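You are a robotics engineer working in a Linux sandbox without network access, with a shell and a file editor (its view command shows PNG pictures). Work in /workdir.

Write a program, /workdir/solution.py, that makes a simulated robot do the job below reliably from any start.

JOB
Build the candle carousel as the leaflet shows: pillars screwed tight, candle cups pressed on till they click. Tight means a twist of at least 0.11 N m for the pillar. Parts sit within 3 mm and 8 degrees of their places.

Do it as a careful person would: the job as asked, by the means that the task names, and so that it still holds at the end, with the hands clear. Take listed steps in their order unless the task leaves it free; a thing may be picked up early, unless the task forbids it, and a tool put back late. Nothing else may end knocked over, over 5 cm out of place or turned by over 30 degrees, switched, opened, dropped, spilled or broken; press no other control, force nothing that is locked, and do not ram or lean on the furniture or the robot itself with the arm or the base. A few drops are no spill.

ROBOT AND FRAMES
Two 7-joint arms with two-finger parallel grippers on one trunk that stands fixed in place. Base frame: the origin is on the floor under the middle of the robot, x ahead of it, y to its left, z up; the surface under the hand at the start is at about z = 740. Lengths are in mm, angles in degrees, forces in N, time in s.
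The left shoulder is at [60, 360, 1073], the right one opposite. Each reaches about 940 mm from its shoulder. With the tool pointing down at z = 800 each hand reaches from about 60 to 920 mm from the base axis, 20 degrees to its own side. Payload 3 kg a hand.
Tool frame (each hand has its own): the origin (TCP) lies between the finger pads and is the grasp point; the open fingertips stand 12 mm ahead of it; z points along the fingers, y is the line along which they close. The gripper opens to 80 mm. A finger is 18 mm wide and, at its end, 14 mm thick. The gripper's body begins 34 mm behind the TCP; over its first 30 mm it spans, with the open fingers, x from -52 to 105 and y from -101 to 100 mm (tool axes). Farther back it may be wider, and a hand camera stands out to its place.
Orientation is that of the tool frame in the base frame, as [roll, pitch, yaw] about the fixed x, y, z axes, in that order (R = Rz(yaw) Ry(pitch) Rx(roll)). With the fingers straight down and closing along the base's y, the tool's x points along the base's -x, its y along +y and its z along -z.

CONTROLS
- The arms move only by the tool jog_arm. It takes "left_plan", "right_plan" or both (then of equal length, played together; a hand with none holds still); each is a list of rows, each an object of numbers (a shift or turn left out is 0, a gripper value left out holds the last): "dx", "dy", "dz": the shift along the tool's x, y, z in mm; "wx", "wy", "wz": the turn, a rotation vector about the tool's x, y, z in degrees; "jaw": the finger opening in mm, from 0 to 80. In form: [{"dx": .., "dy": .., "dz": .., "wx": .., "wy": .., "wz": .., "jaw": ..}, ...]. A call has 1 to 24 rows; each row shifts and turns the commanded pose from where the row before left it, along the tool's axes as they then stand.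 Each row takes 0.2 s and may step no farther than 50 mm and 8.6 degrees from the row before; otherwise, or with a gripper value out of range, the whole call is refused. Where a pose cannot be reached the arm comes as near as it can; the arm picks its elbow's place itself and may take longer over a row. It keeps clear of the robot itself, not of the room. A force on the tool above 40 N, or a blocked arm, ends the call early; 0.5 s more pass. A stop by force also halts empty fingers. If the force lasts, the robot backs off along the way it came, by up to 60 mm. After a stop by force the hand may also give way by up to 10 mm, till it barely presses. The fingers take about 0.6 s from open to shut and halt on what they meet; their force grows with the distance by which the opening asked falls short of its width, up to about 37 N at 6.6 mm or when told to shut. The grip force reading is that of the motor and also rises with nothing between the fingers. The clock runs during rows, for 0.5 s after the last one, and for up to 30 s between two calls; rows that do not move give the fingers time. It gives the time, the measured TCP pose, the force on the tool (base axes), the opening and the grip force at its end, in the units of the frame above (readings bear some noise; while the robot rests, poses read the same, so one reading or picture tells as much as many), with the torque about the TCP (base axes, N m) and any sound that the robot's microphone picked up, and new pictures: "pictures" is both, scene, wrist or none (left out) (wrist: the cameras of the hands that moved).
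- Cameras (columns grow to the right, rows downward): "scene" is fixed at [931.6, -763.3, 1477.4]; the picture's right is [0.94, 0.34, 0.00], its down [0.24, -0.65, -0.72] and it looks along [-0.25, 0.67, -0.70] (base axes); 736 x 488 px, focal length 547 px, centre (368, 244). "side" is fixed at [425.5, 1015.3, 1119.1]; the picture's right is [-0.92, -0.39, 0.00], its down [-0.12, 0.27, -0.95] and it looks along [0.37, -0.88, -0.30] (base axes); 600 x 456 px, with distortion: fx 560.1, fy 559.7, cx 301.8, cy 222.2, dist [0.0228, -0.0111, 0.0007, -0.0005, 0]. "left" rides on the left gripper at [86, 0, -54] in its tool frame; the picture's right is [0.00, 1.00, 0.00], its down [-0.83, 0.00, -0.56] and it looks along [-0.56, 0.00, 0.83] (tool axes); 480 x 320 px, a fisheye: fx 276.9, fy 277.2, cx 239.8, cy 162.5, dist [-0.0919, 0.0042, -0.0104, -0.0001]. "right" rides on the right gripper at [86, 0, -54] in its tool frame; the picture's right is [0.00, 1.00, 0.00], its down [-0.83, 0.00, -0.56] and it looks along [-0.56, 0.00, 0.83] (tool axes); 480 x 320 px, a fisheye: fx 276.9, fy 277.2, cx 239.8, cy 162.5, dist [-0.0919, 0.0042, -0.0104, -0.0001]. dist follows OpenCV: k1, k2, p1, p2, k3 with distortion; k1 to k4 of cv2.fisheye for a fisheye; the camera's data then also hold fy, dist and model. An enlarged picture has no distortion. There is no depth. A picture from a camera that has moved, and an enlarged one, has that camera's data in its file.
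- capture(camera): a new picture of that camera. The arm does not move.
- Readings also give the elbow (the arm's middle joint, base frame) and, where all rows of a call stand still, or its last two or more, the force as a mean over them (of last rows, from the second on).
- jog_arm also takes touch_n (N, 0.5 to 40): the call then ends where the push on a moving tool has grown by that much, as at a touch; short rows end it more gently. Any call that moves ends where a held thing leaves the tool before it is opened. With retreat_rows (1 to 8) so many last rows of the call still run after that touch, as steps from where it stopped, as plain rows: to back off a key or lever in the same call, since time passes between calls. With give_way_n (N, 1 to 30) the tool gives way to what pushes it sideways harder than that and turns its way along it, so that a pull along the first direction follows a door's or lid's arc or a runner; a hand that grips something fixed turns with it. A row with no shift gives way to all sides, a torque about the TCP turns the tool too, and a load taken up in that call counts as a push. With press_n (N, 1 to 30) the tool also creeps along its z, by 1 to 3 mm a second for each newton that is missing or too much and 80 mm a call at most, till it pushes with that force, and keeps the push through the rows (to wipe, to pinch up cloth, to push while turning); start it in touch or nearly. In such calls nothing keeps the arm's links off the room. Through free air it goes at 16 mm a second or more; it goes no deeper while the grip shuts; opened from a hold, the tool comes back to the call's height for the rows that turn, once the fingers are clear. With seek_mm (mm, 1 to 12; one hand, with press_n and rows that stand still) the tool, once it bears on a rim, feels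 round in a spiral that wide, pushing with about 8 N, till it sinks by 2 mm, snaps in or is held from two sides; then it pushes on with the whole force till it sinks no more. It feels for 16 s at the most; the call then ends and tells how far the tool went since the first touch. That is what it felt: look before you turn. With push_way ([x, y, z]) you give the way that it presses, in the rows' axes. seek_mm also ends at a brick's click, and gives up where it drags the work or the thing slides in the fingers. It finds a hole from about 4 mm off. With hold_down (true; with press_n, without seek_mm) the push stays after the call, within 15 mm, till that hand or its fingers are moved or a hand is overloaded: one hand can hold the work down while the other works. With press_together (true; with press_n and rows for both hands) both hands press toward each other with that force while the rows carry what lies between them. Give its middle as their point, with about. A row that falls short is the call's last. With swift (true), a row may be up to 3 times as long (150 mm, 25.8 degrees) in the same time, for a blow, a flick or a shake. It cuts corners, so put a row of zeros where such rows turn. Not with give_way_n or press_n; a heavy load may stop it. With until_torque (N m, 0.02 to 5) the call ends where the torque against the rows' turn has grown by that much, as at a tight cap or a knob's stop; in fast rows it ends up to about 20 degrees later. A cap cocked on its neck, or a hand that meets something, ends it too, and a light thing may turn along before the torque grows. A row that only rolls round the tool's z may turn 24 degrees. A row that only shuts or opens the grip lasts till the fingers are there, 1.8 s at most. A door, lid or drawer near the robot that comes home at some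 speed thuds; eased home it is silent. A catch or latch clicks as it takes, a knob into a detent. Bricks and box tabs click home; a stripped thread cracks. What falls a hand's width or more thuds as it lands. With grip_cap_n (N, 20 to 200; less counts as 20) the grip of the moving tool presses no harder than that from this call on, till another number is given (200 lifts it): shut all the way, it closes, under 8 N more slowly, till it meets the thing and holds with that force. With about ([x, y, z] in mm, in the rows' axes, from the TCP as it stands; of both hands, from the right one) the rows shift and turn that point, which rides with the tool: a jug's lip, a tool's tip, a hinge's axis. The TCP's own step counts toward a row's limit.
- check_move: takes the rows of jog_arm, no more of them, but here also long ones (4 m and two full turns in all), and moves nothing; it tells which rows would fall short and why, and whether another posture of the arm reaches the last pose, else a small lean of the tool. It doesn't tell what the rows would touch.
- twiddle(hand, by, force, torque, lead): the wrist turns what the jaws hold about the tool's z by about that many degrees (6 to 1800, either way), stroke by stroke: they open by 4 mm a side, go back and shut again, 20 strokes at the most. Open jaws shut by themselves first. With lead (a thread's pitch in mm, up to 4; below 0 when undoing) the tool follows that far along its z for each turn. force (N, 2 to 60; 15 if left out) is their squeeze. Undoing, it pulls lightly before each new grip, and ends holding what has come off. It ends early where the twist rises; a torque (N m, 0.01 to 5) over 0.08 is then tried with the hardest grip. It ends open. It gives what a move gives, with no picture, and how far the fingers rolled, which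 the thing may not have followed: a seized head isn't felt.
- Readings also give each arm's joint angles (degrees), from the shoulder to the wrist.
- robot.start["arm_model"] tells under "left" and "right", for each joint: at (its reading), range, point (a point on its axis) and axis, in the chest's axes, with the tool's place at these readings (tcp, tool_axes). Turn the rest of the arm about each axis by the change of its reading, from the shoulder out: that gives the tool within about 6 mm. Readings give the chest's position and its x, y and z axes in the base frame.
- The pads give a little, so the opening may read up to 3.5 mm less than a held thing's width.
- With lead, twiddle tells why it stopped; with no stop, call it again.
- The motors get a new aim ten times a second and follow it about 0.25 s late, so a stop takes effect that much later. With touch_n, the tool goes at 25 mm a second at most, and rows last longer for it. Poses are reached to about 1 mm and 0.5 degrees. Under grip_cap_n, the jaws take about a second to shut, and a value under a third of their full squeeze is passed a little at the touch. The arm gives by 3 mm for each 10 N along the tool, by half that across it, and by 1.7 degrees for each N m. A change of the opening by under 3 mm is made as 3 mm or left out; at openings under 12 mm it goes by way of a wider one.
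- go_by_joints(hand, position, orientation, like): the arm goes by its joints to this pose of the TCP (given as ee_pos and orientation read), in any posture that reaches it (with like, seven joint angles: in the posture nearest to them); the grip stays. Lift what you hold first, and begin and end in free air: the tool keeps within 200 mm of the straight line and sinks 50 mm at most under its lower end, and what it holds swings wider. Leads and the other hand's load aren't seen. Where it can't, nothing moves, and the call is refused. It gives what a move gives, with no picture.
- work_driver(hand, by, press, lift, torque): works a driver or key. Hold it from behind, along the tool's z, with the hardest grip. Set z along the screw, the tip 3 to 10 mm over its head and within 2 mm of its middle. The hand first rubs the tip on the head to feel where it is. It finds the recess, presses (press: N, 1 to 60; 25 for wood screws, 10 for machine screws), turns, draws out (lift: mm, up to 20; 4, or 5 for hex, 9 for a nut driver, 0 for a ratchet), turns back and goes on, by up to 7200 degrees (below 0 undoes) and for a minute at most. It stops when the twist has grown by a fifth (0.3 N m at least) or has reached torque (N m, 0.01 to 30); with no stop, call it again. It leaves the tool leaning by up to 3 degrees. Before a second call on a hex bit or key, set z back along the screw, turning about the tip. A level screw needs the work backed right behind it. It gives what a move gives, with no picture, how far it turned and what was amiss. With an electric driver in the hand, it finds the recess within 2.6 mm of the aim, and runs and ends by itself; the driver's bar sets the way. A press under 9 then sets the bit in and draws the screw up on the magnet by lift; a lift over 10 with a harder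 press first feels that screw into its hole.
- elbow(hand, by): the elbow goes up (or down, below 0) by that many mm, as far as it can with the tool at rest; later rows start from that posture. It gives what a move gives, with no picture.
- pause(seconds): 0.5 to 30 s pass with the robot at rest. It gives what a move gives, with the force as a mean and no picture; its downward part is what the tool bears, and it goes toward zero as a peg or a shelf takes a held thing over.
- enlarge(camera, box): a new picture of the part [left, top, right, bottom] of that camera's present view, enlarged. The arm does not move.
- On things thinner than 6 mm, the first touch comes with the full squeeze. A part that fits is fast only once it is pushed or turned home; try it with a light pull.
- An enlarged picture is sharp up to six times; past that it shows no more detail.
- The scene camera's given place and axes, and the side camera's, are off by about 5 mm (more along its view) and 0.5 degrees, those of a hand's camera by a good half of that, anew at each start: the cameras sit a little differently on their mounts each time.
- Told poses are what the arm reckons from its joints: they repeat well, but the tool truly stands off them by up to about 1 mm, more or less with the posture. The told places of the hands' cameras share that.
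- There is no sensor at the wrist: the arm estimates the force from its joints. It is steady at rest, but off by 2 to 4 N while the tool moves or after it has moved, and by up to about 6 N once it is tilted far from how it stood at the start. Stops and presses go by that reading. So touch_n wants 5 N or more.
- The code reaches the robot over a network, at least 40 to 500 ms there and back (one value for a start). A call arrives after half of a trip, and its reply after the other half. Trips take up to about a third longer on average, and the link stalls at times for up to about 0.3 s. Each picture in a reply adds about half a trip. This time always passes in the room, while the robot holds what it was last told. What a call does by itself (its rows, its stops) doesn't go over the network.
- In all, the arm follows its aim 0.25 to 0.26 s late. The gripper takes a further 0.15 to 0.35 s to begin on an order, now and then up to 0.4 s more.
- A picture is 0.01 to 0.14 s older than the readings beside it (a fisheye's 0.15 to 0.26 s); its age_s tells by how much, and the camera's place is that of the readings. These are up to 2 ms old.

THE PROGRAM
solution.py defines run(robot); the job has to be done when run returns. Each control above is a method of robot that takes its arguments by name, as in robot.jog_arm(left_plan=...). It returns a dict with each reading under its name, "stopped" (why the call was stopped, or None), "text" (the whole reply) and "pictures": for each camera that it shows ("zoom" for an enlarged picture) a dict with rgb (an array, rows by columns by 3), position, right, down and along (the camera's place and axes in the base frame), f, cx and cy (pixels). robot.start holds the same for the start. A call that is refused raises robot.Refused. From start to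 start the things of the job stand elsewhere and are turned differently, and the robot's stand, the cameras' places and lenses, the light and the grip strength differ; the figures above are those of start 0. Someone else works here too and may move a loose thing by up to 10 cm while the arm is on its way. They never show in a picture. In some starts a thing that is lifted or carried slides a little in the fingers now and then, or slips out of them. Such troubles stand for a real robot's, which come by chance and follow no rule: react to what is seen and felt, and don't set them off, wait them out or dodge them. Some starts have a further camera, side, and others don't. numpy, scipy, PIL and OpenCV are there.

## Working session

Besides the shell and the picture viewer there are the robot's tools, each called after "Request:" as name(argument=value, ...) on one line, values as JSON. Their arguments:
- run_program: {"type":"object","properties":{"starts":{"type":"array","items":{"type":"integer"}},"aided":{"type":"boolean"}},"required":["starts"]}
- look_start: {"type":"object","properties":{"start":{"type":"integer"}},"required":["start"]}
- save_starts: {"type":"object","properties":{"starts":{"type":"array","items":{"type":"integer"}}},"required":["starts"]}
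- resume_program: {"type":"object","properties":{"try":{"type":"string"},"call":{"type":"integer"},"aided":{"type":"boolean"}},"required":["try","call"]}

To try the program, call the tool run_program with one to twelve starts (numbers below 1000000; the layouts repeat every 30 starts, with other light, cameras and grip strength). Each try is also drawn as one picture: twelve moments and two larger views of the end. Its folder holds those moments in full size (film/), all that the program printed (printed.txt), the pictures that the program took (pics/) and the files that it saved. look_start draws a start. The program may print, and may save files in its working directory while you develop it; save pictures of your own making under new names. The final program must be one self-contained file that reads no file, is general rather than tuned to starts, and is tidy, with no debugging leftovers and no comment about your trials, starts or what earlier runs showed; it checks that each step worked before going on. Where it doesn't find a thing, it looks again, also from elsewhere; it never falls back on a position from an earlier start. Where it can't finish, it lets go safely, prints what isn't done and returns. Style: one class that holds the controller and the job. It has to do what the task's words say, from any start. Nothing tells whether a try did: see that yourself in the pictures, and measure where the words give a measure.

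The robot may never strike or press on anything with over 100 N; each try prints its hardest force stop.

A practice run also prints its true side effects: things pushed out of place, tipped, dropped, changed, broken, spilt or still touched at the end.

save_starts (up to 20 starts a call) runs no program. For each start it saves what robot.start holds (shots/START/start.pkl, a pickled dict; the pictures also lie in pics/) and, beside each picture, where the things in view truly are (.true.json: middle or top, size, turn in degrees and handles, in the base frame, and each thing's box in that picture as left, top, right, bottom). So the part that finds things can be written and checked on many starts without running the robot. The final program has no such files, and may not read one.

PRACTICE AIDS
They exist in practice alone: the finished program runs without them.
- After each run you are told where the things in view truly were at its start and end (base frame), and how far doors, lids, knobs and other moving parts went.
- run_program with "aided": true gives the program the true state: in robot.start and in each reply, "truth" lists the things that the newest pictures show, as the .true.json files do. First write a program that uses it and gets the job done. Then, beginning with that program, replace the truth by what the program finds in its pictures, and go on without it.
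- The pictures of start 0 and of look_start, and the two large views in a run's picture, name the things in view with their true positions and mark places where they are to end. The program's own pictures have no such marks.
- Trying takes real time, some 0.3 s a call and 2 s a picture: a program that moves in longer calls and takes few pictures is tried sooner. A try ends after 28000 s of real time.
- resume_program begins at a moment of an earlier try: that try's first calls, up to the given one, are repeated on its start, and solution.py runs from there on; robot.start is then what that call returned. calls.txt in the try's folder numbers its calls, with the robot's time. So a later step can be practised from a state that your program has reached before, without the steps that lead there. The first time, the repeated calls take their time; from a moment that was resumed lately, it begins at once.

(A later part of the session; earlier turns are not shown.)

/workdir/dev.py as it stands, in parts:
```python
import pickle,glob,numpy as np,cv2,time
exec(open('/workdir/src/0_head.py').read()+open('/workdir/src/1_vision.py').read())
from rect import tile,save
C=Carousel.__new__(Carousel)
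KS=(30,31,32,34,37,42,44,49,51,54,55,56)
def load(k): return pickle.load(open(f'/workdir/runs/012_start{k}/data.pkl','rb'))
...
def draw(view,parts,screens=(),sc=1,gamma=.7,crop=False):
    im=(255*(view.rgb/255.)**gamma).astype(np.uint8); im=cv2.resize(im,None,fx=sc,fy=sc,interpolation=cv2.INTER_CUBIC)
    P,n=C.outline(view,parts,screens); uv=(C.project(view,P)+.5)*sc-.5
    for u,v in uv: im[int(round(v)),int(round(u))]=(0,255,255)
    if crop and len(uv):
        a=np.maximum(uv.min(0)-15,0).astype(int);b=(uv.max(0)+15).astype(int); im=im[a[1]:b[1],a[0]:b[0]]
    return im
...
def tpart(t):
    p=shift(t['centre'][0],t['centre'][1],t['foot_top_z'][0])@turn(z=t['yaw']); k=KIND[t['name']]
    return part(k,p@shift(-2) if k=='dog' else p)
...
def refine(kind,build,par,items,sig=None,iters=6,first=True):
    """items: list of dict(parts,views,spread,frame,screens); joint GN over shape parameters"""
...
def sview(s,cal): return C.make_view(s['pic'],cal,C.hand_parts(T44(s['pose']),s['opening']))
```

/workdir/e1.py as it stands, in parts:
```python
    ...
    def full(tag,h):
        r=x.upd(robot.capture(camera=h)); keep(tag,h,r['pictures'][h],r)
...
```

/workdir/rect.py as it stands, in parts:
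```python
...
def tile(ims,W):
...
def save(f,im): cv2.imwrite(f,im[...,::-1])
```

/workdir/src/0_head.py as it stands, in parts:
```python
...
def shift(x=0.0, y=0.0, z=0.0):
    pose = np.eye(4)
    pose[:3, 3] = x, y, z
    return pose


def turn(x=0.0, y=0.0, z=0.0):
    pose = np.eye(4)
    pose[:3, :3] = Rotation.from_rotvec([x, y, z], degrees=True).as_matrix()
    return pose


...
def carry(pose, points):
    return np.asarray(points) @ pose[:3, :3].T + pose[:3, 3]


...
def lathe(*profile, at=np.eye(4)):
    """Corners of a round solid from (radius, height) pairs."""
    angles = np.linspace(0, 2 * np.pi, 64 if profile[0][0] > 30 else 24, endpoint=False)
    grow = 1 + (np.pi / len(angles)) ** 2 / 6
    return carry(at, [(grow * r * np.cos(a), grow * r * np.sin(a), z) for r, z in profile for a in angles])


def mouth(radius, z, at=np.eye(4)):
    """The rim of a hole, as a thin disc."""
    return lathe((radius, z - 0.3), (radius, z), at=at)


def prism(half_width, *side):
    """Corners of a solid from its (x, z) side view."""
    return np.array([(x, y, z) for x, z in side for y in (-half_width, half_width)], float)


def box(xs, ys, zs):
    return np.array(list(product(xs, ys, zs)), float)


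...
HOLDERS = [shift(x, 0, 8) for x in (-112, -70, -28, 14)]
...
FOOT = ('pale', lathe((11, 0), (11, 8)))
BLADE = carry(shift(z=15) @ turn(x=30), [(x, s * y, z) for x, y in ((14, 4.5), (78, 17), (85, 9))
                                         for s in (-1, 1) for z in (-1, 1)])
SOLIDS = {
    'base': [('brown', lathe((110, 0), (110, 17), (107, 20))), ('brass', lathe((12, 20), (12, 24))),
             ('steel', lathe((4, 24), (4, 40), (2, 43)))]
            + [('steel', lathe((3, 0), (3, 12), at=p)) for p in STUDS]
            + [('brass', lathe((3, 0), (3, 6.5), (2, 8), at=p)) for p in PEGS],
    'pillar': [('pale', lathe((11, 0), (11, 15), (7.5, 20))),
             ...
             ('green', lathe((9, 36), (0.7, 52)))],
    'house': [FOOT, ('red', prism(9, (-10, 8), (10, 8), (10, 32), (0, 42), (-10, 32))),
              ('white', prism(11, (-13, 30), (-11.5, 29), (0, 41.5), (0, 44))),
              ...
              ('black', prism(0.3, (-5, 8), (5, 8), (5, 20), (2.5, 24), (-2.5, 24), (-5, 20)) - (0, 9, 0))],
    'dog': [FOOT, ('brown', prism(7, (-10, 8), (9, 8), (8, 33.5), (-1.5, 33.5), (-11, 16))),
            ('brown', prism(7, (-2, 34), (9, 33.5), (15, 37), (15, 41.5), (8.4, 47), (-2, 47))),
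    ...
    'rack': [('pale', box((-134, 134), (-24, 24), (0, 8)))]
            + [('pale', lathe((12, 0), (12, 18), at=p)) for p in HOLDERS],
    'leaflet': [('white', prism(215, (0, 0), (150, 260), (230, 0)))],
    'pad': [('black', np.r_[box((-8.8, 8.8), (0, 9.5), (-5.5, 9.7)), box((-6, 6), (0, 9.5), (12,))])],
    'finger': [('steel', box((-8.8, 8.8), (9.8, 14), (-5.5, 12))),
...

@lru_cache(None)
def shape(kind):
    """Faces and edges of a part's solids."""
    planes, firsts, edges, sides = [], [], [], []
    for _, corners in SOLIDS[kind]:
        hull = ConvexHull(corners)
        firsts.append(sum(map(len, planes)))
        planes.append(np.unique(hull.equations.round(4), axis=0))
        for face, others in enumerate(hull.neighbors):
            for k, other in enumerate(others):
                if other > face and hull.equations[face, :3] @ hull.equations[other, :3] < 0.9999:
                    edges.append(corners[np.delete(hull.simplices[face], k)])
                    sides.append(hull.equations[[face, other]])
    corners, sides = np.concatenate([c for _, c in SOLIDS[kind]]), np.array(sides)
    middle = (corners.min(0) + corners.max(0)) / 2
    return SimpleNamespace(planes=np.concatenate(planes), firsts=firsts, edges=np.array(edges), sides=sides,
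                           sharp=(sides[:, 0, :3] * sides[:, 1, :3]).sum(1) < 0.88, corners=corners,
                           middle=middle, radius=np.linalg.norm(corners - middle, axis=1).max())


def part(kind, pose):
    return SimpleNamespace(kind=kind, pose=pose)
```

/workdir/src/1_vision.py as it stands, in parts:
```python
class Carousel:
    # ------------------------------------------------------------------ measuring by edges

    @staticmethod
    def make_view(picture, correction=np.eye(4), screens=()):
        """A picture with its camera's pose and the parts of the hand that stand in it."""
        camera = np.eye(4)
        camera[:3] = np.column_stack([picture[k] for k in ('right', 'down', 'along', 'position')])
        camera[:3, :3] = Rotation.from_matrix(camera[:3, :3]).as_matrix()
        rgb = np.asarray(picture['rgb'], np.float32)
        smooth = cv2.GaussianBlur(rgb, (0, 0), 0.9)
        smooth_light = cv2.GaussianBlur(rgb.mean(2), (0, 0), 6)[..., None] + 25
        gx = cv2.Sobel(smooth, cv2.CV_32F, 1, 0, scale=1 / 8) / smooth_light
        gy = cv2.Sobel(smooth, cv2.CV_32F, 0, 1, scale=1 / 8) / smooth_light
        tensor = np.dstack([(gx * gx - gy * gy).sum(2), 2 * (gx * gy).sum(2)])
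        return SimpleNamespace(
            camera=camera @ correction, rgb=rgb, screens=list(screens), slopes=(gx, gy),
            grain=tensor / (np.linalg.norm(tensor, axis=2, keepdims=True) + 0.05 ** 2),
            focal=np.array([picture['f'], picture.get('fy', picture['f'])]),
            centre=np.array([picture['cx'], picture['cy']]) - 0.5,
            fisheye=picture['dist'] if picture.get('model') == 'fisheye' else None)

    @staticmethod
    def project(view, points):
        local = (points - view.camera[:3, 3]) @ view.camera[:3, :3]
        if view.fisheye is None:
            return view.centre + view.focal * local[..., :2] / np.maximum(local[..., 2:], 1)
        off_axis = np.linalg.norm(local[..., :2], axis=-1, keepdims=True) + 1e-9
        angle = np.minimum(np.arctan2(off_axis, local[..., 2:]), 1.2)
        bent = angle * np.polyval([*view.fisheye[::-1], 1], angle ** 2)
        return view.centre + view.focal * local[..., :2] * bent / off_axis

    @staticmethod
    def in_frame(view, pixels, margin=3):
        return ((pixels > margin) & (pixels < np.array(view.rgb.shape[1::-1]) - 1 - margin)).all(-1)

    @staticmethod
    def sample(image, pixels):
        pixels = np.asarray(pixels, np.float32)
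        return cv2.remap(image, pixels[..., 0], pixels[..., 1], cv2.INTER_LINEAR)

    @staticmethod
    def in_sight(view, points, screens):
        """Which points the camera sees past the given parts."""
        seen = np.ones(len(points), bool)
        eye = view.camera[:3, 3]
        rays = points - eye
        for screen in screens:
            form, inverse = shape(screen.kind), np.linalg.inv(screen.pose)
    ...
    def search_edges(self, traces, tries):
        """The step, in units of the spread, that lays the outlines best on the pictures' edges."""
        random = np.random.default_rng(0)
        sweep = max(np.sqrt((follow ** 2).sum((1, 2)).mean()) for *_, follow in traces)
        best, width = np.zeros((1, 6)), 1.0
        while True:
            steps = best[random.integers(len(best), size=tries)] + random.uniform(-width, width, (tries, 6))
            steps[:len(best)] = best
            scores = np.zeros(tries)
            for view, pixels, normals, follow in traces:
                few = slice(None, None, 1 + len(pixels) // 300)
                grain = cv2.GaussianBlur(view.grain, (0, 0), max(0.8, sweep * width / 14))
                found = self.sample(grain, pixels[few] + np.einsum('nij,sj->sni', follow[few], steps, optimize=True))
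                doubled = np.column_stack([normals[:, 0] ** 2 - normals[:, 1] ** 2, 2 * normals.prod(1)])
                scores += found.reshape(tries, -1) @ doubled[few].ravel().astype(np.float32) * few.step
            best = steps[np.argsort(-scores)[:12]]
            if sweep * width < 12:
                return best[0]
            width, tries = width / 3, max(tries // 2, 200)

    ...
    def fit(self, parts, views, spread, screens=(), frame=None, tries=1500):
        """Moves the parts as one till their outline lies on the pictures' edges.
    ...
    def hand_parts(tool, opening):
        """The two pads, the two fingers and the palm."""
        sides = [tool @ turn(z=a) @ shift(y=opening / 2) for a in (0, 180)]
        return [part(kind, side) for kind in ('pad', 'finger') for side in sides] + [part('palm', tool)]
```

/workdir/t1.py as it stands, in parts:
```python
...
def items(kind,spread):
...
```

View /workdir/pics/m0.png

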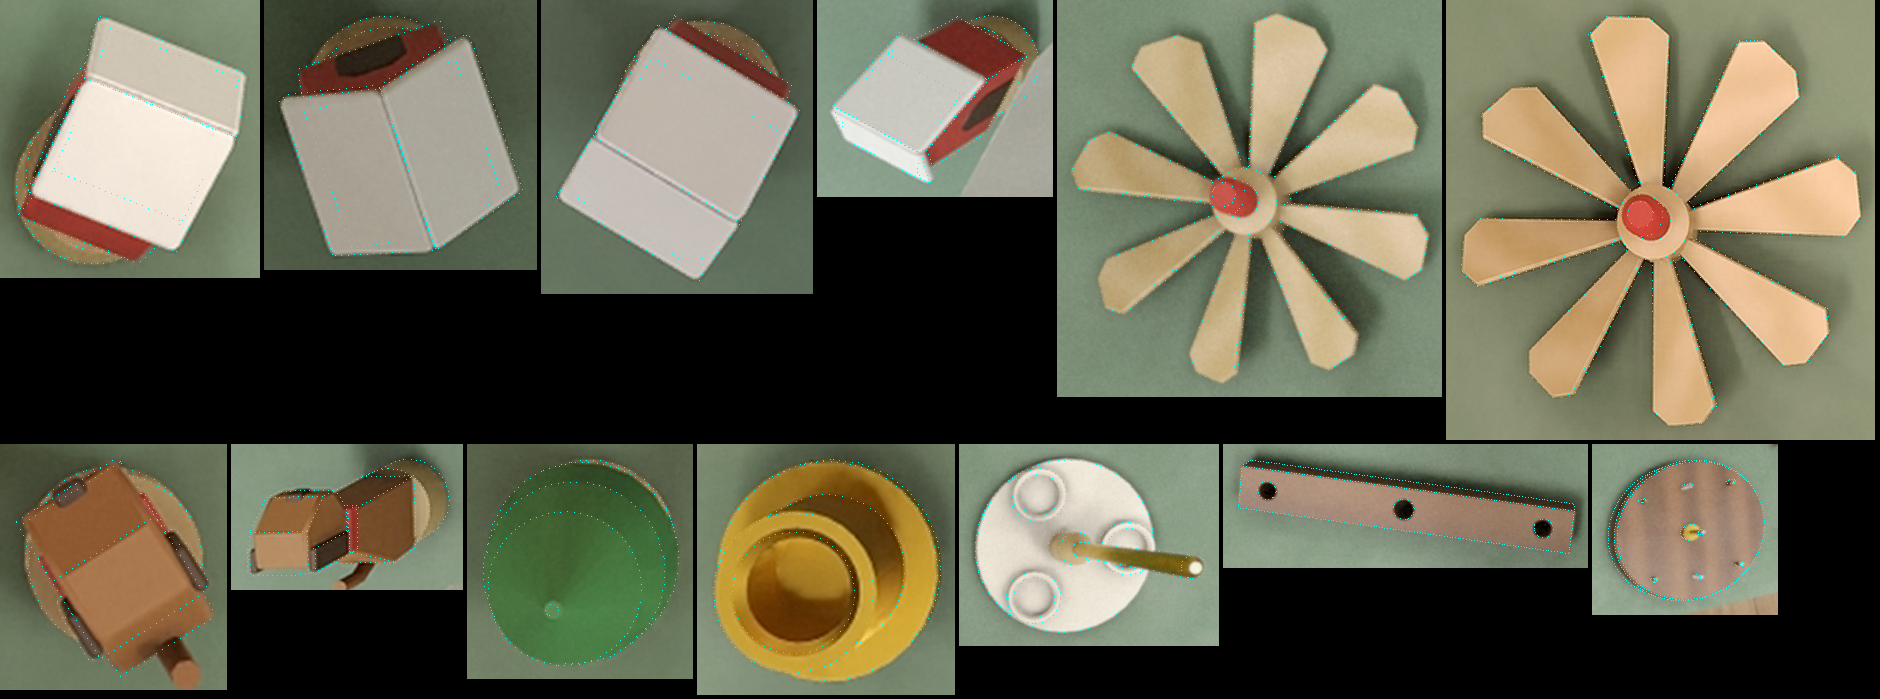

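```bash
cd /workdir && python3 - <<'E'
s=open('src/0_head.py').read()
a=s.index("    'house': ["); b=s.index("    'dog': [")
s=s[:a]+"""    'house': [FOOT, ('red', prism(9, (-10, 8), (10, 8), (10, 31), (0, 41.3), (-10, 31))),
              ('white', prism(10.6, (-12.8, 30), (-11.5, 28.7), (0, 41), (0, 43))),
              ('white', prism(10.6, (12.8, 30), (11.5, 28.7), (0, 41), (0, 43))),
              ('black', prism(0.3, (-5, 8), (5, 8), (5, 20), (2.5, 24), (-2.5, 24), (-5, 20)) - (0, 9, 0))],
"""+s[b:]
s=s.replace("turn(x=30)","turn(x=31)")
open('src/0_head.py','w').write(s)
E
cat > t2.py <<'E'
from dev import *
D={k:load(k) for k in KS}; CAL=pickle.load(open('cal.pkl','rb'))
def labels(v,parts):
    """painter's render of solids: index image"""
    H,W=v.rgb.shape[:2]; L=np.zeros((H,W),np.uint8); S=[]
    for p in parts:
        for c,P in SOLIDS[p.kind]:
            P=carry(p.pose,P); S.append((P[:,2].max(),p.kind+' '+c,P))
    for z,n,P in sorted(S,key=lambda s:s[0]):
        uv=C.project(v,P)
        if np.abs(uv).max()<3000: cv2.fillConvexPoly(L,cv2.convexHull((uv*8).astype(np.int32)),NAMES.setdefault(n,len(NAMES)+1),shift=3)
    return L
NAMES={}; F={}; REF=[]
for k in KS:
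    for s in D[k]['S']:
        if s['tag'] in('A','B'):
            v=sview(s,CAL[k,s['hand']]); parts=[tpart(t) for t in D[k]['truth']]
            L=labels(v,parts+v.screens); rgb=v.rgb; r,g,b=np.moveaxis(rgb,2,0)
            m=(g>1.05*r)&(g>1.1*b); ref=np.median(rgb[m],0); REF.append(ref)
            l=np.log(rgb+4)-np.log(ref+4); f=np.dstack([l[...,0]-l[...,1],l[...,2]-l[...,1],l.mean(2)])
            F.setdefault('table',[]).append(f[cv2.erode(m.astype(np.uint8),np.ones((5,5)))&(cv2.dilate(L,np.ones((7,7)))==0)>0][::50])
            for n,i in NAMES.items(): F.setdefault(n,[]).append(f[cv2.erode((L==i).astype(np.uint8),np.ones((3,3)))>0])
print(np.min(REF,0),np.max(REF,0))
ims=[]
for n,f in F.items():
    f=np.concatenate(f)
    if len(f)<300 or n.split()[0] in('pad','palm'): continue
    print('%-14s'%n,len(f),*[np.percentile(f[:,j],[5,50,95]).round(2) for j in range(3)])
    h,_,_=np.histogram2d(f[:,1],f[:,0],bins=(50,60),range=((-2,.5),(-.8,2.2))); im=cv2.resize((255*(h/h.max())**.4).astype(np.uint8)[::-1],(300,250),interpolation=0); im=np.dstack([im]*3)
    for a in np.arange(-.5,2.2,.5): cv2.line(im,(int((a+.8)*100),0),(int((a+.8)*100),250),(0,90+90*int(a==0),0))
    for a in np.arange(-1.5,.5,.5): cv2.line(im,(0,int((.5-a)*100)),(300,int((.5-a)*100)),(0,90+90*int(a==0),0))
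    cv2.putText(im,n,(4,240),0,.6,(255,255,0)); ims.append(im)
save('pics/m0.png',tile(ims,1830))
E
python3 t2.py
```

```text
[80. 97. 77.] [117. 140. 114.]
table          65282 [-0.04 -0.    0.03] [-0.07  0.    0.04] [-0.33  0.01  0.2 ]
platter white  62764 [0.19 0.23 0.25] [0.11 0.15 0.18] [0.3  0.64 0.8 ]
cup brass      17528 [0.27 0.57 0.93] [-2.22 -1.14 -0.25] [-1.83 -0.89  0.12]
beam brown     29441 [0.29 0.51 0.65] [-0.34 -0.1   0.05] [-1.28 -0.17  0.15]
base brown     328308 [0.41 0.56 0.66] [-0.27 -0.14  0.04] [-0.64 -0.2   0.11]
tree green     4238 [-0.65 -0.55 -0.1 ] [-0.68 -0.53 -0.23] [-1.39 -0.8  -0.29]
base brass     2150 [0.39 0.58 0.83] [-1.48 -0.76 -0.14] [-1.42 -0.52  0.24]
fan pale       78530 [0.28 0.34 0.39] [-0.23 -0.09  0.01] [0.   0.39 0.6 ]
pillar pale    28958 [0.31 0.38 0.44] [-0.34 -0.2  -0.08] [-0.21  0.14  0.42]
base steel     1370 [0.25 0.43 0.7 ] [-1.38 -0.05  0.18] [-1.25 -0.18  0.6 ]
dog brown      3611 [0.37 0.66 0.85] [-0.72 -0.37 -0.13] [-1.34 -0.46  0.05]
platter pale   2454 [0.3  0.37 0.45] [-0.38 -0.17  0.01] [-0.33  0.15  0.43]
house red      783 [0.49 1.16 1.58] [-0.71 -0.15  0.05] [-2.04 -1.01 -0.31]
house white    4121 [0.17 0.23 0.28] [0.11 0.16 0.2 ] [0.19 0.54 0.8 ]
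fan red        2279 [0.65 1.35 1.59] [-0.24 -0.03  0.1 ] [-0.73 -0.38  0.04]
candle red     16426 [0.42 1.44 1.71] [-0.4  -0.1   0.05] [-1.13 -0.67  0.15]
platter brass  5368 [0.18 0.42 0.63] [-1.88 -0.77 -0.04] [-1.32 -0.57  0.24]
finger steel   59430 [0.16 0.24 0.33] [-0.01  0.11  0.2 ] [-1.23  0.08  0.58]
```

View /workdir/pics/m0.png

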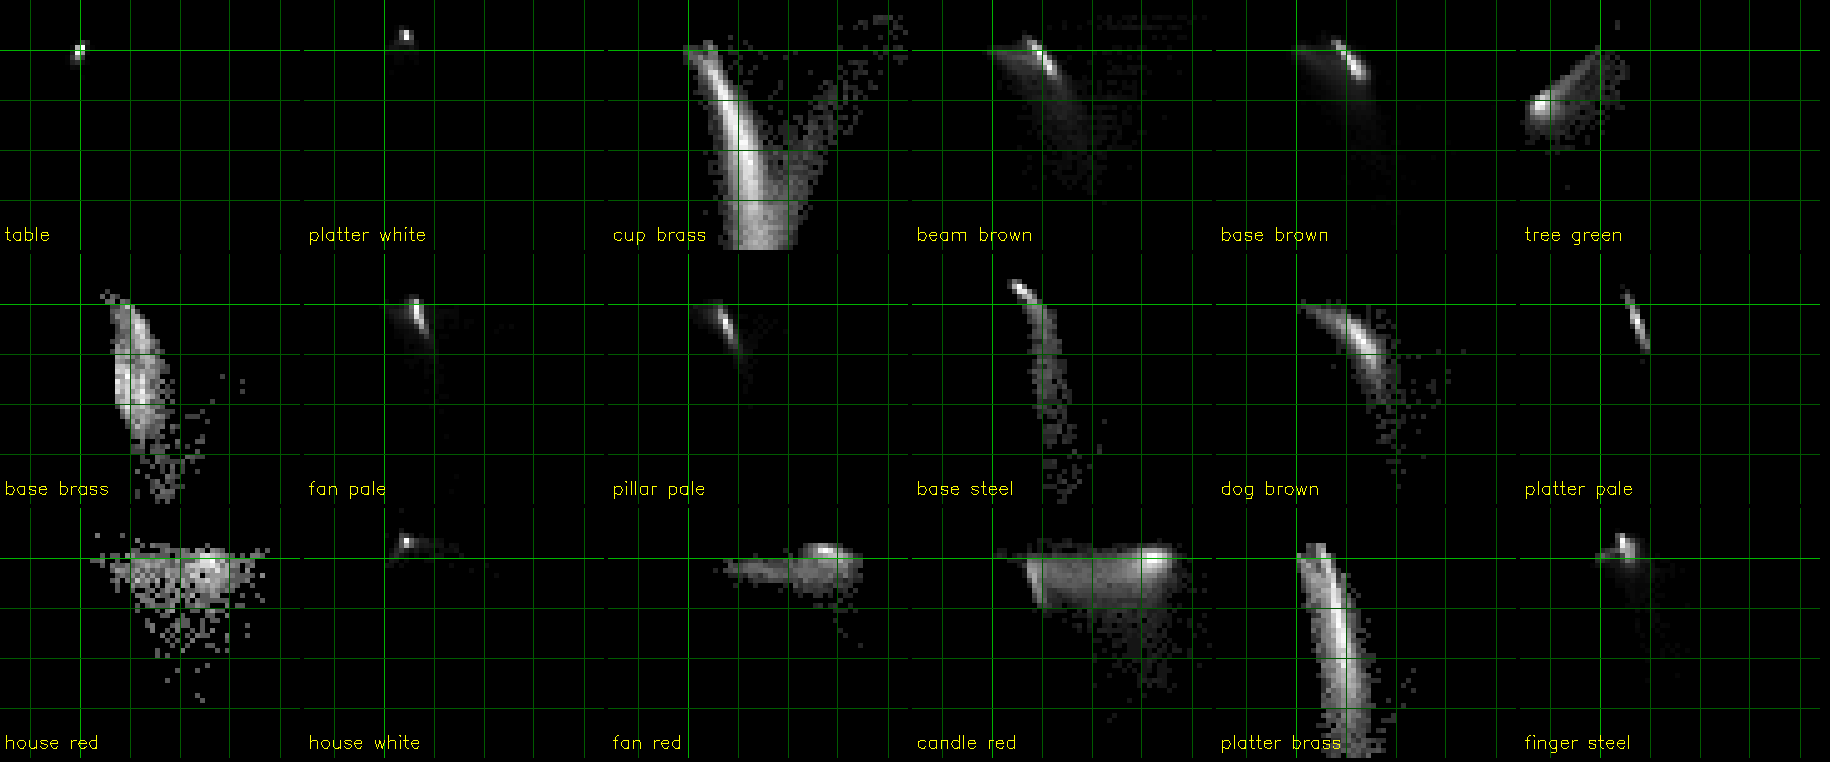

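```bash
cd /workdir && cat > t3.py <<'E'
from dev import *
ims=[]
for k in (0,7,19,25):
    st=pickle.load(open(f'shots/{k}/start.pkl','rb')); im=st['pictures']['scene']['rgb'].copy()
    for u in range(0,736,50): cv2.line(im,(u,0),(u,6),(255,255,0)); cv2.putText(im,str(u),(u,16),0,.35,(255,255,0))
    for u in range(0,488,50): cv2.line(im,(0,u),(6,u),(255,255,0)); cv2.putText(im,str(u),(8,u+4),0,.35,(255,255,0))
    ims.append(im)
save('pics/m0.png',tile(ims,1480))
E
python3 t3.py
```

```text
(no output)
```

View /workdir/pics/m0.png

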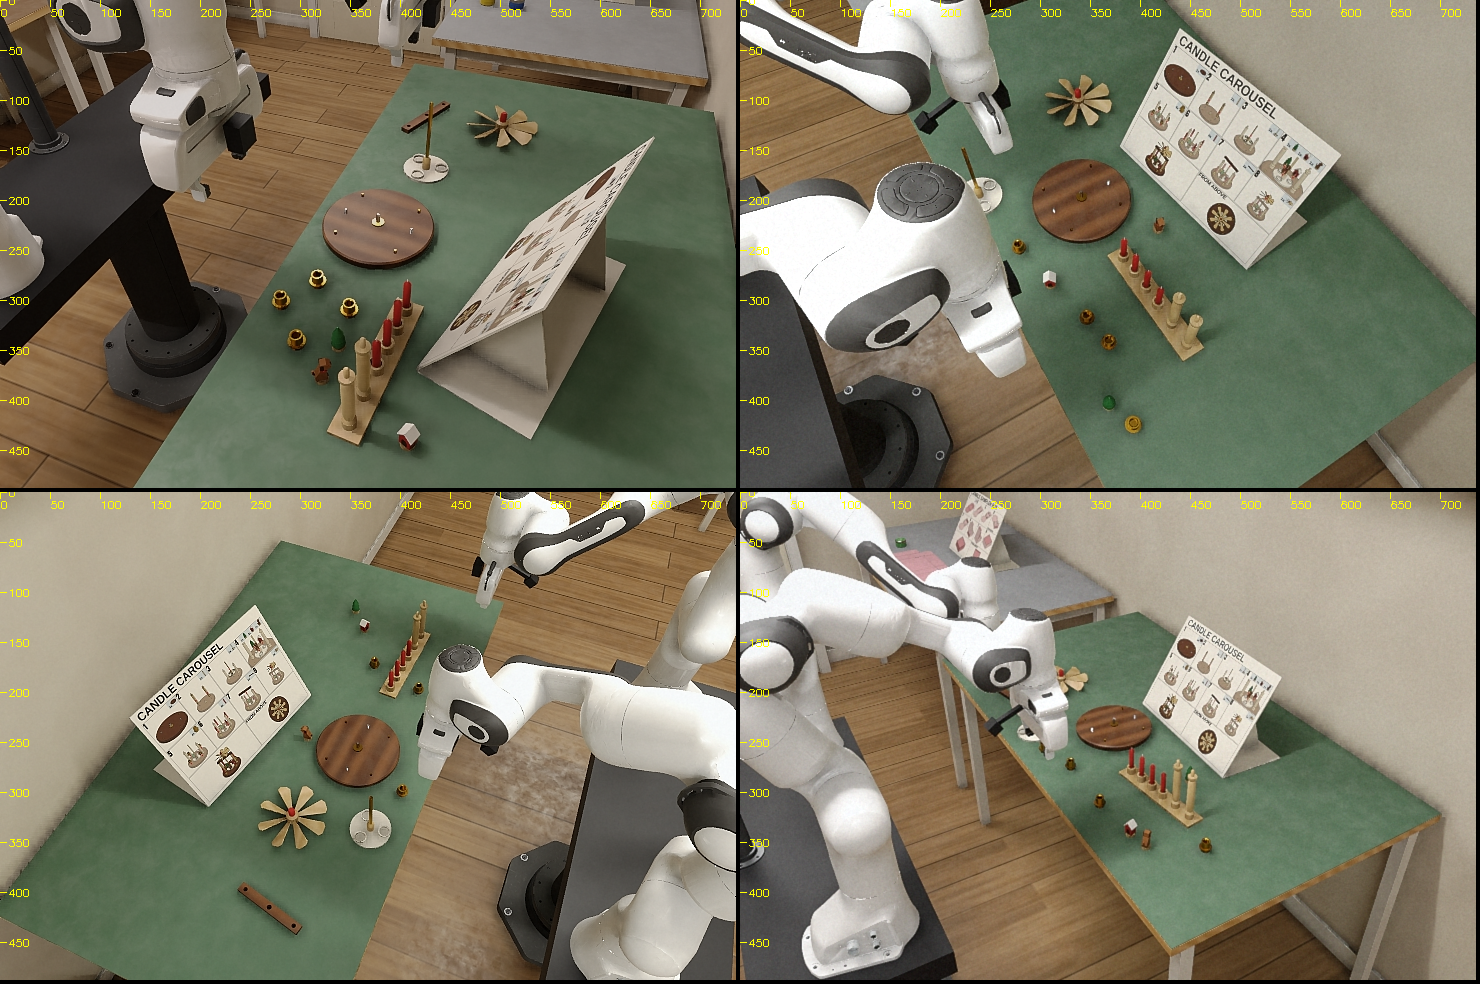

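```bash
cd /workdir && cat > t3.py <<'E'
from dev import *
from scipy.optimize import least_squares
# bottom(+y), bottom(-y), top(+y), top(-y)
cs={7:[(1121-740,146),(1247-740,268),(1178-740,29),(1341-740,154)],19:[(208,806-492),(311,694-492),(131,718-492),(255,605-492)],25:[(1143-740,704-492),(1225-740,777-492),(1187-740,616-492),(1293-740,681-492)],0:[None,(418,369),(654,138),(544,308)]}
for k,c in cs.items():
    v=C.make_view(pickle.load(open(f'shots/{k}/start.pkl','rb'))['pictures']['scene'])
    def f(x):
        P=carry(shift(x[0],x[1],740)@turn(z=x[2]),[(0,x[3],0),(0,-x[3],0),(x[4],x[3],x[5]),(x[4],-x[3],x[5])]); uv=C.project(v,P)
        return np.concatenate([u-q for u,q in zip(uv,c) if q])
    r=least_squares(f,[950,0,0,200,150,260]); print(k,r.x.round(0),r.cost.round(1))
D={k:load(k) for k in KS}; CAL=pickle.load(open('cal.pkl','rb')); items=[]
for k in KS:
    T=D[k]['truth']; c=[t for t in T if 'red' in t['name']]; p=[t for t in T if 'pillar' in t['name']]
    a=np.array(c[0]['centre'][:2]);b=np.array(p[1]['centre'][:2]); m=(a+b)/2; R=part('rack',shift(*m,740)@turn(z=np.degrees(np.arctan2(*(b-a)[::-1]))))
    S=[s for s in D[k]['S'] if s['tag']=='Bz' and s['hand']=='right'][:2]
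    items.append(dict(parts=[R]+[tpart(t) for t in c+p],views=[sview(s,CAL[k,'right']) for s in S],spread=(6,6,0,0,0,2)))
refine('rack',lambda p:[('pale',box((-p.a,p.b),(-p.w,p.w),(0,8)))]+[s for q in HOLDERS for s in(('pale',lathe((p.r,0),(p.r,p.h),at=q)),('pale',mouth(p.i,p.h,q)))],dict(a=134,b=134,w=24,r=12,h=18,i=7.5),items,iters=5,sig=dict(a=3,b=3))
save('pics/m0.png',tile([draw(it['views'][1],it['parts'],sc=2,crop=True) for it in items[:4]],1880))
E
python3 t3.py
```

```text
7 [975. -58.   8. 214. 148. 264.] 0.5
19 [994. 189. -11. 210. 146. 260.] 0.6
25 [979. -94.  -0. 219. 165. 251.] 17.8
0 [901. -84. -16. 212. 148. 258.] 0.0
rack q [0.39 0.45] {'a': 133.44, 'b': 134.53, 'w': 24.06, 'r': 12.02, 'h': 18.01, 'i': 7.52}
```

```bash
cd /workdir && python3 - <<'E'
s=open('src/0_head.py').read()
s=s.replace("""            + [('pale', lathe((12, 0), (12, 18), at=p)) for p in HOLDERS],
    'leaflet': [('white', prism(215, (0, 0), (150, 260), (230, 0)))],
""","""            + [('pale', s) for p in HOLDERS for s in (lathe((12, 0), (12, 18), at=p), mouth(7.5, 18, p))],
    'leaflet': [('white', prism(212, (0, 0), (148, 260), (149, 259), (1, 0))), ('white', box((2, 190), (-212, 212), (0, 1)))],
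""")
s=s.replace('''

@lru_cache(None)
def shape(kind):
    """Faces and edges of a part's solids."""
    planes, firsts, edges, sides = [], [], [], []
    for _, corners in SOLIDS[kind]:
        hull = ConvexHull(corners)
''','''# Each colour is a stretch in (log red/green, log blue/green, log brightness) against the table's, and its scatter.
COLOURS = {
    'table': ((0, 0, 0.15), (0, -0.03, -0.7), (0.06, 0.08, 0.3)),
    'white': ((0.23, 0.15, 0.8), (0.23, 0.12, 0.1), (0.06, 0.07, 0.3)),
    'pale': ((0.32, -0.03, 0.5), (0.45, -0.35, -0.2), (0.05, 0.08, 0.3)),
    'brown': ((0.45, 0.05, 0.05), (0.8, -0.55, -1.0), (0.08, 0.1, 0.4)),
    'brass': ((0.35, -0.6, 0), (0.75, -2.2, -1.5), (0.15, 0.18, 0.8)),
    'green': ((-0.3, -0.35, -0.6), (-0.62, -0.58, -0.9), (0.1, 0.15, 0.6)),
    'red': ((1.05, -0.1, -0.4), (1.7, -0.1, -1.0), (0.13, 0.25, 0.6)),
}
OTHER, HIDDEN = len(COLOURS), len(COLOURS) + 1
COUNTS = dict(leaflet=1, base=1, platter=1, fan=1, rack=1, beam=1, pillar=2, candle=4, cup=4, house=1, dog=1, tree=1)
PERIODS = dict(leaflet=360, base=180, platter=120, fan=45, rack=360, beam=180, house=360, dog=360)
CELL, CORNER, EXTENT = 1.5, np.array([150.0, -900.0]), (1200, 760)


@lru_cache(None)
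def shape(kind):
    """Faces and edges of a part's solids, points along the edges, and coloured points within."""
    planes, firsts, edges, sides, dots, inner = [], [], [], [], [], []
    hulls = [ConvexHull(corners) for _, corners in SOLIDS[kind]]
    random = np.random.default_rng(0)
    for (colour, corners), hull in zip(SOLIDS[kind], hulls):
        first_edge = len(edges)
''')
s=s.replace('''                    sides.append(hull.equations[[face, other]])
''','''                    sides.append(hull.equations[[face, other]])
        dots.append(np.concatenate([np.linspace(a, b, 2 + int(np.linalg.norm(b - a) / 4)) for a, b in edges[first_edge:]]))
        if colour in COLOURS:
            count = int(150 * hull.area / sum(h.area for h in hulls))
            mixed = random.beta(0.5, 0.5, (count, 1))
            points = mixed * random.choice(dots[-1], count) + (1 - mixed) * random.choice(dots[-1], count)
            inner += [(colour, p) for p in 0.85 * points + 0.15 * corners.mean(0)]
''')
s=s.replace("corners=corners,\n","corners=corners,\n                           dots=dots, inner=inner,\n")
s=s.replace("""def part(kind, pose):
    return SimpleNamespace(kind=kind, pose=pose)
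""",'''class Part:
    """A thing in the room. Its holder is the part that it stands in or on, if that isn't the table."""

    def __init__(self, kind, pose, holder=None):
        self.kind, self.pose, self.holder = kind, pose, holder
''')
open('src/0_head.py','w').write(s)
s=open('src/1_vision.py').read()
a=s.index("    @staticmethod\n    def make_view"); b=s.index("    @staticmethod\n    def in_frame")
s=s[:a]+'''    @staticmethod
    def fisheye(picture, rays):
        """Where rays, given in the camera's axes, meet a fisheye picture."""
        off_axis = np.linalg.norm(rays[..., :2], axis=-1, keepdims=True) + 1e-9
        angle = np.minimum(np.arctan2(off_axis, rays[..., 2:]), 1.25)
        bent = angle * np.polyval([*picture['dist'][::-1], 1], angle ** 2)
        return (picture['cx'], picture['cy']) + rays[..., :2] * bent / off_axis * (picture['f'], picture['fy'])

    @staticmethod
    def camera_pose(picture):
        pose = shift(*picture['position'])
        pose[:3, :3] = Rotation.from_matrix(np.column_stack([picture[k] for k in ('right', 'down', 'along')])).as_matrix()
        return pose

    def make_view(self, picture, correction=np.eye(4), screens=()):
        """A picture without distortion, with its camera's pose and the parts of the hand that stand in it."""
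        rgb, focal = np.asarray(picture['rgb'], np.float32), picture['f']
        centre = np.array([picture['cx'], picture['cy']]) - 0.5
        if picture.get('model') == 'fisheye':
            focal, centre = 330, np.array([450.0, 280.0])
            rays = np.dstack([*np.meshgrid(np.arange(900) - centre[0], np.arange(560) - centre[1]),
                              np.full((560, 900), focal)])
            rgb = self.sample(rgb, self.fisheye(picture, rays) - 0.5)
        smooth = cv2.GaussianBlur(rgb, (0, 0), 0.9)
        light = cv2.GaussianBlur(rgb.mean(2), (0, 0), 6)[..., None] + 25
        gx = cv2.Sobel(smooth, cv2.CV_32F, 1, 0, scale=1 / 8) / light
        gy = cv2.Sobel(smooth, cv2.CV_32F, 0, 1, scale=1 / 8) / light
        tensor = np.dstack([(gx * gx - gy * gy).sum(2), 2 * (gx * gy).sum(2)])
        return SimpleNamespace(
            camera=self.camera_pose(picture) @ correction, focal=focal, centre=centre, screens=list(screens),
            rgb=rgb, slopes=(gx, gy), grain=tensor / (np.linalg.norm(tensor, axis=2, keepdims=True) + 0.05 ** 2))

    @staticmethod
    def project(view, points):
        local = (points - view.camera[:3, 3]) @ view.camera[:3, :3]
        return view.centre + view.focal * local[..., :2] / np.maximum(local[..., 2:], 1)

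'''+s[b:]
s=s.replace("part(kind, side)","Part(kind, side)").replace("part('palm'","Part('palm'")
s+='''    # ------------------------------------------------------------------ finding by colours

    @staticmethod
    def table_colour(view):
        red, green, blue = np.moveaxis(view.rgb, 2, 0)
        return np.median(view.rgb[(green > 1.04 * red) & (green > 1.08 * blue)], 0)

    def silhouette(self, view, parts, grow=0):
        """The pixels that the parts cover."""
        mask = np.zeros(view.rgb.shape[:2], np.uint8)
        for item in parts:
            for dots in shape(item.kind).dots:
                points = carry(item.pose, dots)
                points = points[(points - view.camera[:3, 3]) @ view.camera[:3, 2] > 10]
                if len(points):
                    cv2.fillConvexPoly(mask, cv2.convexHull(self.project(view, points).round().astype(np.int32)), 1)
        return cv2.dilate(mask, np.ones((2 * grow + 1,) * 2, np.uint8)) > 0

    def label(self, view, green):
        """Gives each pixel of the view its colour's number."""
        logs = np.log(cv2.GaussianBlur(view.rgb, (0, 0), 0.7) + 4) - np.log(green + 4)
        tint = np.dstack([logs[..., 0] - logs[..., 1], logs[..., 2] - logs[..., 1], logs.mean(2)])
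        gaps = []
        for first, last, scatter in COLOURS.values():
            offset, stretch = (tint - first) / scatter, np.subtract(last, first) / scatter
            along = np.clip(offset @ stretch / (stretch @ stretch), 0, 1)
            gaps.append(np.linalg.norm(offset - along[..., None] * stretch, axis=2))
        view.labels = np.argmin([*gaps, np.full_like(gaps[0], 3.2)], 0).astype(np.uint8)
        view.labels[self.silhouette(view, view.screens, 3) | (view.rgb.max(2) < 4)] = HIDDEN
        return view

    @staticmethod
    def merits(kind, colour):
        """What a pixel of each colour counts where this colour of the part is expected."""
        names = list(COLOURS)
        merit = np.full(HIDDEN + 1, -0.3, np.float32)
        merit[[names.index(c) for c, _ in SOLIDS[kind] if c in names]] = 0.4
        merit[[0, names.index(colour), HIDDEN]] = -1, 1, 0
        return merit

    def open_labels(self, view, known):
        return np.where(self.silhouette(view, known, 2), HIDDEN, view.labels)

    def likeness(self, item, views, labels):
        """How well the pictures bear the part's colours where it is thought to be: -1 to 1, and 0 if unseen."""
        colours, points = zip(*shape(item.kind).inner)
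        merits = np.array([self.merits(item.kind, colour) for colour in colours])
        total, count = 0.0, 0.25 * len(points)
        for view, seen in zip(views, labels):
            pixels = self.project(view, carry(item.pose, points))
            inside = self.in_frame(view, pixels)
            found = seen[tuple(pixels[inside].round().astype(int).T[::-1])]
            total += merits[inside][np.arange(len(found)), found].sum()
            count += (found != HIDDEN).sum()
        return total / count

    def plan_view(self, view, image, z):
        """The picture laid on the plane at height z, on every second cell of the table's map."""
        cells = np.array([[0, 2 * CELL, CORNER[0]], [2 * CELL, 0, CORNER[1]], [0, 0, z]])
        cells[:, 2] -= view.camera[:3, 3]
        lens = np.array([[view.focal, 0, view.centre[0]], [0, view.focal, view.centre[1]], [0, 0, 1]])
        mapping = lens @ view.camera[:3, :3].T @ cells
        size = EXTENT[0] // 2, EXTENT[1] // 2
        ahead = mapping[2, 0] * np.arange(size[0]) + mapping[2, 1] * np.arange(size[1])[:, None] + mapping[2, 2] > 10
        return cv2.warpPerspective(image, mapping, size, flags=cv2.WARP_INVERSE_MAP | cv2.INTER_LINEAR) * ahead

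    def find_table(self, views):
        """Maps how far each spot lies within the table's edge."""
        green = sum(self.plan_view(v, np.float32(v.labels == 0), self.table) for v in views) > 0.5
        green = cv2.morphologyEx(np.uint8(green), cv2.MORPH_OPEN, np.ones((9, 9), np.uint8))
        top = np.zeros_like(green)
        cv2.fillConvexPoly(top, cv2.convexHull(cv2.findNonZero(green)), 1)
        self.inland = cv2.distanceTransform(top, cv2.DIST_L2, 5) * 2 * CELL

    def search(self, kind, poses, views, labels):
        """Slides a part in each of these poses over the table, and returns it where its colours fit best."""
        colours, points = zip(*shape(kind).inner)

        @lru_cache(None)
        def evidence(colour, level):
            merit = self.merits(kind, colour)
            layers = [sum(self.plan_view(v, table[seen], level) for v, seen in zip(views, labels))
                      for table in (merit, np.float32(merit != 0))]
            return np.pad(np.array(layers), ((0, 0), (90, 90), (90, 90)))

        best, (rows, columns) = (-1, None), self.inland.shape
        for pose in poses:
            sums = np.zeros((2, rows, columns), np.float32)
            for colour, (x, y, z) in zip(colours, carry(pose, points)):
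                i, j = 90 + round(x / 2 / CELL), 90 + round(y / 2 / CELL)
                sums += evidence(colour, 4 * round(z / 4))[:, i:i + rows, j:j + columns]
            scores = sums[0] / (sums[1] + 0.6 * len(points)) * (self.inland > 8)
            scores = cv2.GaussianBlur(scores, (0, 0), 0.8)
            if scores.max() > best[0]:
                spot = CORNER + 2 * CELL * np.array(np.unravel_index(scores.argmax(), scores.shape))
                best = scores.max(), Part(kind, shift(*spot) @ pose)
        return best[1]

'''
open('src/1_vision.py','w').write(s)
s=open('dev.py').read().replace("from rect import","part=Part\nfrom rect import"); open('dev.py','w').write(s)
E
cat > t4.py <<'E'
from dev import *
import sys
CAL=pickle.load(open('cal.pkl','rb')); C.table=740; ims=[]
for k in KS:
    d=load(k); V=[sview(s,CAL[k,s['hand']]) for s in d['S'] if s['tag'] in('A','B')]; t0=time.time()
    for v in V: C.label(v,C.table_colour(v))
    C.find_table(V); known=[]; out=''; T=[tpart(t) for t in d['truth']]
    for kind,n in COUNTS.items():
        step=dict(leaflet=6,base=180,platter=120,fan=5,rack=5,beam=6,house=360,dog=360).get(kind,360)
        yaws=range(-42,43,6) if kind=='leaflet' else range(0,PERIODS.get(kind,360),step)
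        for i in range(n+(kind in('cup','dog','house','tree'))):
            L=[C.open_labels(v,known) for v in V]
            p=C.search(kind,[shift(z=748 if kind in('pillar','candle') else 740)@turn(z=a) for a in yaws],V,L)
            q=C.fit([p],V,(25,25,0,0,0,5) if kind=='leaflet' else (8,8,0,0,0,4 if kind in('fan','rack','beam') else 0),known)
            e=min([np.linalg.norm((t.pose-p.pose)[:2,3]) for t in T if t.kind==kind]+[999])
            out+=' %s %.2f/%.2f%s'%(kind[:3] if i==0 else '+' if i>=n else '',C.likeness(p,V,L),q,'' if e<3.5 or e==999 or i>=n else '!%d'%e)
            if i<n: known.append(p)
    print(k,out.replace('0.','.'),round(time.time()-t0))
    if len(ims)<4:
        for v in V[2:]:
            pal=np.array([(60,110,60),(255,255,255),(230,200,140),(130,70,30),(255,200,0),(0,255,0),(255,0,0),(0,0,255),(0,0,0)],np.float32); v.rgb=pal[v.labels]; ims.append(draw(v,known,gamma=1))
save('pics/m0.png',tile(ims,1810))
E
time python3 t4.py
```

```text
Still running in the background as job /tmp/bash_jobs.1000/46f1f74da7e9 (pid 2392).
```

View /workdir/pics/m0.png

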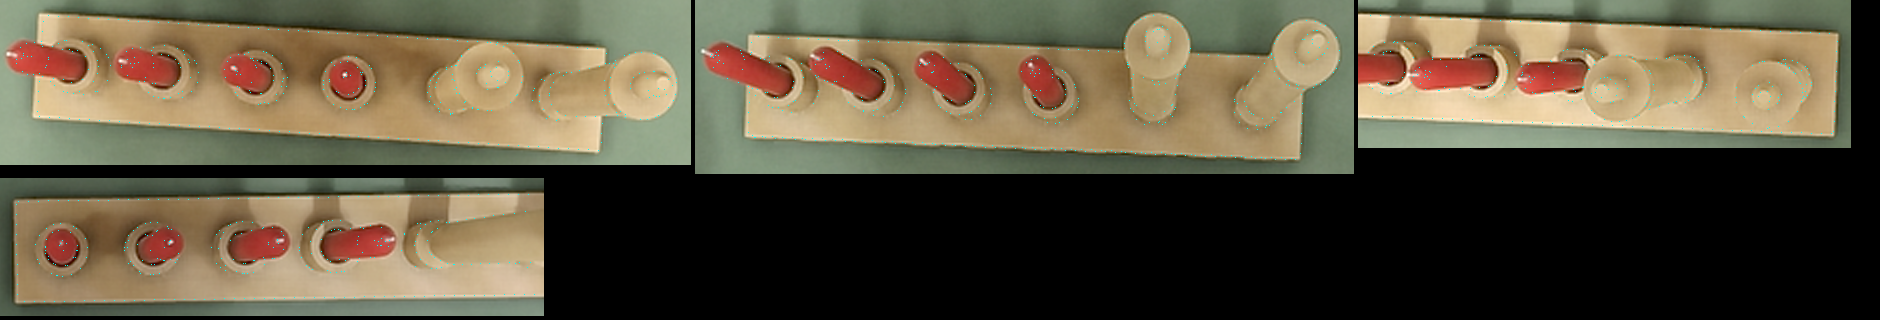

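```bash
cd /workdir && cat /tmp/bash_jobs.1000/46f1f74da7e9/stdout; sleep 100; cat /tmp/bash_jobs.1000/46f1f74da7e9/stdout; kill -- -$(cat /tmp/bash_jobs.1000/46f1f74da7e9/pid); sed 's/for k in KS:/for k in KS[:1]:/' t4.py > t4p.py; python3 -m cProfile -s tottime t4p.py | head -22 | cut -c1-400
```

```text
30  lea .69/.30 bas .93/.23 pla .88/.17 fan .63/.41 rac .59/.23 bea .76/.34 pil .79/.34  .71/.34 can .76/.25  .68/.24  .65/.27  .45/.19 cup .84/.29  .85/.32  .82/.31  .80/.35!90 + .05/.19 hou .50/.14!601 + .41/.25 dog .62/.21 + .63/.06 tre .71/.25 + .14/.03 62
31  lea .56/.59 bas .93/.29 pla .90/.28 fan .82/.58 rac .64/.27 bea .78/.53 pil .59/.02!318  .77/.32 can .78/.24  .67/.27  .79/.35  .56/.33 cup .90/.33  .85/.41!3  .77/.37  .83/.34!188 + .30/.21 hou .40/.18 + .46/.03 dog .61/.33 + .33/.15 tre .66/.31 + .39/.26 60
32  lea .59/.44 bas .92/.36 pla .86/.38 fan .81/.57 rac .67/.26 bea .75/.63 pil .70/.36  .69/.36 can .86/.31  .75/.26  .78/.26  .78/.30 cup .90/.35!260  .88/.38  .89/.43  .79/.33 + .14/.13 hou .45/.19 + .26/.08 dog .33/.18 + .54/.07 tre .70/.38 + .00/.29 54
34  lea .68/.34 bas .92/.24 pla .88/.27 fan .79/.44 rac .64/.26 bea .85/.39 pil .73/.31  .69/.23 can .82/.28  .66/.31  .65/.36  .62/.33!11 cup .88/.39  .85/.36!90  .85/.34  .77/.27 + -.14/.12 hou .41/.24!102 + .47/.06 dog .50/.17!3 + .64/.03 tre .61/.34 + .10/.39 61
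37  lea .62/.30 bas .93/.27 pla .89/.29 fan .75/.43 rac .67/.29 bea .77/.55 pil .73/.42  .71/.40 can .79/.28  .71/.26  .72/.29  .76/.29 cup .92/.43  .89/.54!66  .88/.42  .87/.30 + -.23/.12 hou .42/.16!3 + .37/.05 dog .46/.16 + .54/.05 tre .72/.38 + .13/.09 59
42  lea .64/.38 bas .93/.27 pla .90/.27 fan .80/.45 rac .65/.19 bea .82/.44 pil .81/.39  .69/.29 can .48/.19!5  .64/.26  .64/.24  .56/.31 cup .89/.33  .86/.24  .87/.24  .80/.34!152 + -.04/.11 hou .40/.24 + .43/.02 dog .37/.15!4 + .57/.02 tre .65/.29 + .00/.00 59
44  lea .63/.24 bas .93/.25 pla .84/.30 fan .81/.55 rac .68/.17 bea .82/.45 pil .66/.04!296  .63/.03!268 can .75/.21!5  .78/.31!4  .72/.29!5  .58/.24 cup .92/.14  .83/.18!4  .84/.30!275  .82/.19 + .10/.12 hou .44/.13 + .30/.03 dog .58/.04 + .52/.12 tre .49/.17 + .19/.13 60
49  lea .65/.36 bas .92/.28 pla .86/.30 fan .79/.47 rac .71/.26 bea .69/.66 pil .51/.12  .69/.37 can .82/.28  .69/.29  .62/.33  .50/.35 cup .88/.30  .91/.33  .78/.48!148  .75/.29 + .24/.13 hou .41/.22!3 + .30/.02 dog .65/.26 + .55/.07 tre .64/.33 + -.14/.16 58
51  lea .65/.39 bas .91/.23 pla .82/.19 fan .68/.41 rac .68/.27 bea .60/.29 pil .73/.26  .70/.23 can .60/.27!4  .68/.24  .64/.29!3  .66/.23 cup .90/.21  .90/.24  .83/.27  .73/.24!102 + .18/.18 hou .47/.03!656 + .43/.20 dog .64/.07 + .54/.11 tre .70/.34 + .00/.23 55
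54  lea .65/.43 bas .93/.29 pla .89/.31 fan .68/.44 rac .60/.20 bea .84/.64 pil .81/.30  .71/.27 can .73/.28!12  .71/.25!5  .64/.39  .59/.25 cup .91/.30  .85/.35!186  .85/.36  .85/.34 + .33/.10 hou .44/.31 + .36/.06 dog .60/.14 + -.11/.03 tre .65/.27 + .00/.19 56
55  lea .69/.46 bas .93/.26 pla .89/.28 fan .81/.59 rac .67/.24 bea .85/.62 pil .78/.32  .71/.34 can .75/.31  .70/.28  .65/.34  .64/.36 cup .89/.25  .91/.28  .86/.40!173  .85/.37 + -.08/.20 hou .39/.18 + .47/.07 dog .61/.14 + .49/.03 tre .69/.35 + .25/.10 42
56  lea .64/.32 bas .92/.21 pla .82/.18 fan .60/.43 rac .68/.21 bea .77/.32 pil .72/.28  .71/.32 can .87/.31  .82/.28  .81/.36  .79/.37 cup .89/.33  .87/.30  .83/.37!93  .75/.27 + -.03/.12 hou .37/.20 + .30/.02 dog .58/.06 + .57/.07 tre .62/.19 + .00/.15 35
30  lea .69/.30 bas .93/.23 pla .88/.17 fan .63/.41 rac .59/.23 bea .76/.34 pil .79/.34  .71/.34 can .76/.25  .68/.24  .65/.27  .45/.19 cup .84/.29  .85/.32  .82/.31  .80/.35!90 + .05/.19 hou .50/.14!601 + .41/.25 dog .62/.21 + .63/.06 tre .71/.25 + .14/.03 38
         1261901 function calls (1247251 primitive calls) in 40.555 seconds

   Ordered by: internal time

   ncalls  tottime  percall  cumtime  percall filename:lineno(function)
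     2844    8.707    0.003    8.707    0.003 {warpPerspective}
       23    8.564    0.372   30.963    1.346 <string>:416(search)
     3550    7.339    0.002   19.707    0.006 <string>:423(<genexpr>)
     2844    3.549    0.001   12.382    0.004 <string>:398(plan_view)
        4    1.267    0.317    2.353    0.588 <string>:360(label)
    18470    1.219    0.000    1.219    0.000 {method 'reduce' of 'numpy.ufunc' objects}
      278    0.567    0.002    1.302    0.005 <string>:215(in_sight)
      228    0.529    0.002    0.529    0.002 {GaussianBlur}
      988    0.513    0.001   20.235    0.020 {built-in method builtins.sum}
      783    0.392    0.001    0.392    0.001 {remap}
      355    0.392    0.001    0.403    0.001 _arraypad_impl.py:85(_pad_simple)
    69493    0.381    0.000    0.381    0.000 {built-in method builtins.round}
     6865    0.368    0.000    0.368    0.000 <string>:201(project)
    10797    0.313    0.000    1.064    0.000 _linalg.py:2623(norm)
     1065    0.276    0.000    0.279    0.000 _arraypad_impl.py:128(_set_pad_area)
    12859    0.270    0.000    0.298    0.000 <string>:34(carry)bash: kill: (-2392) - No such process
```

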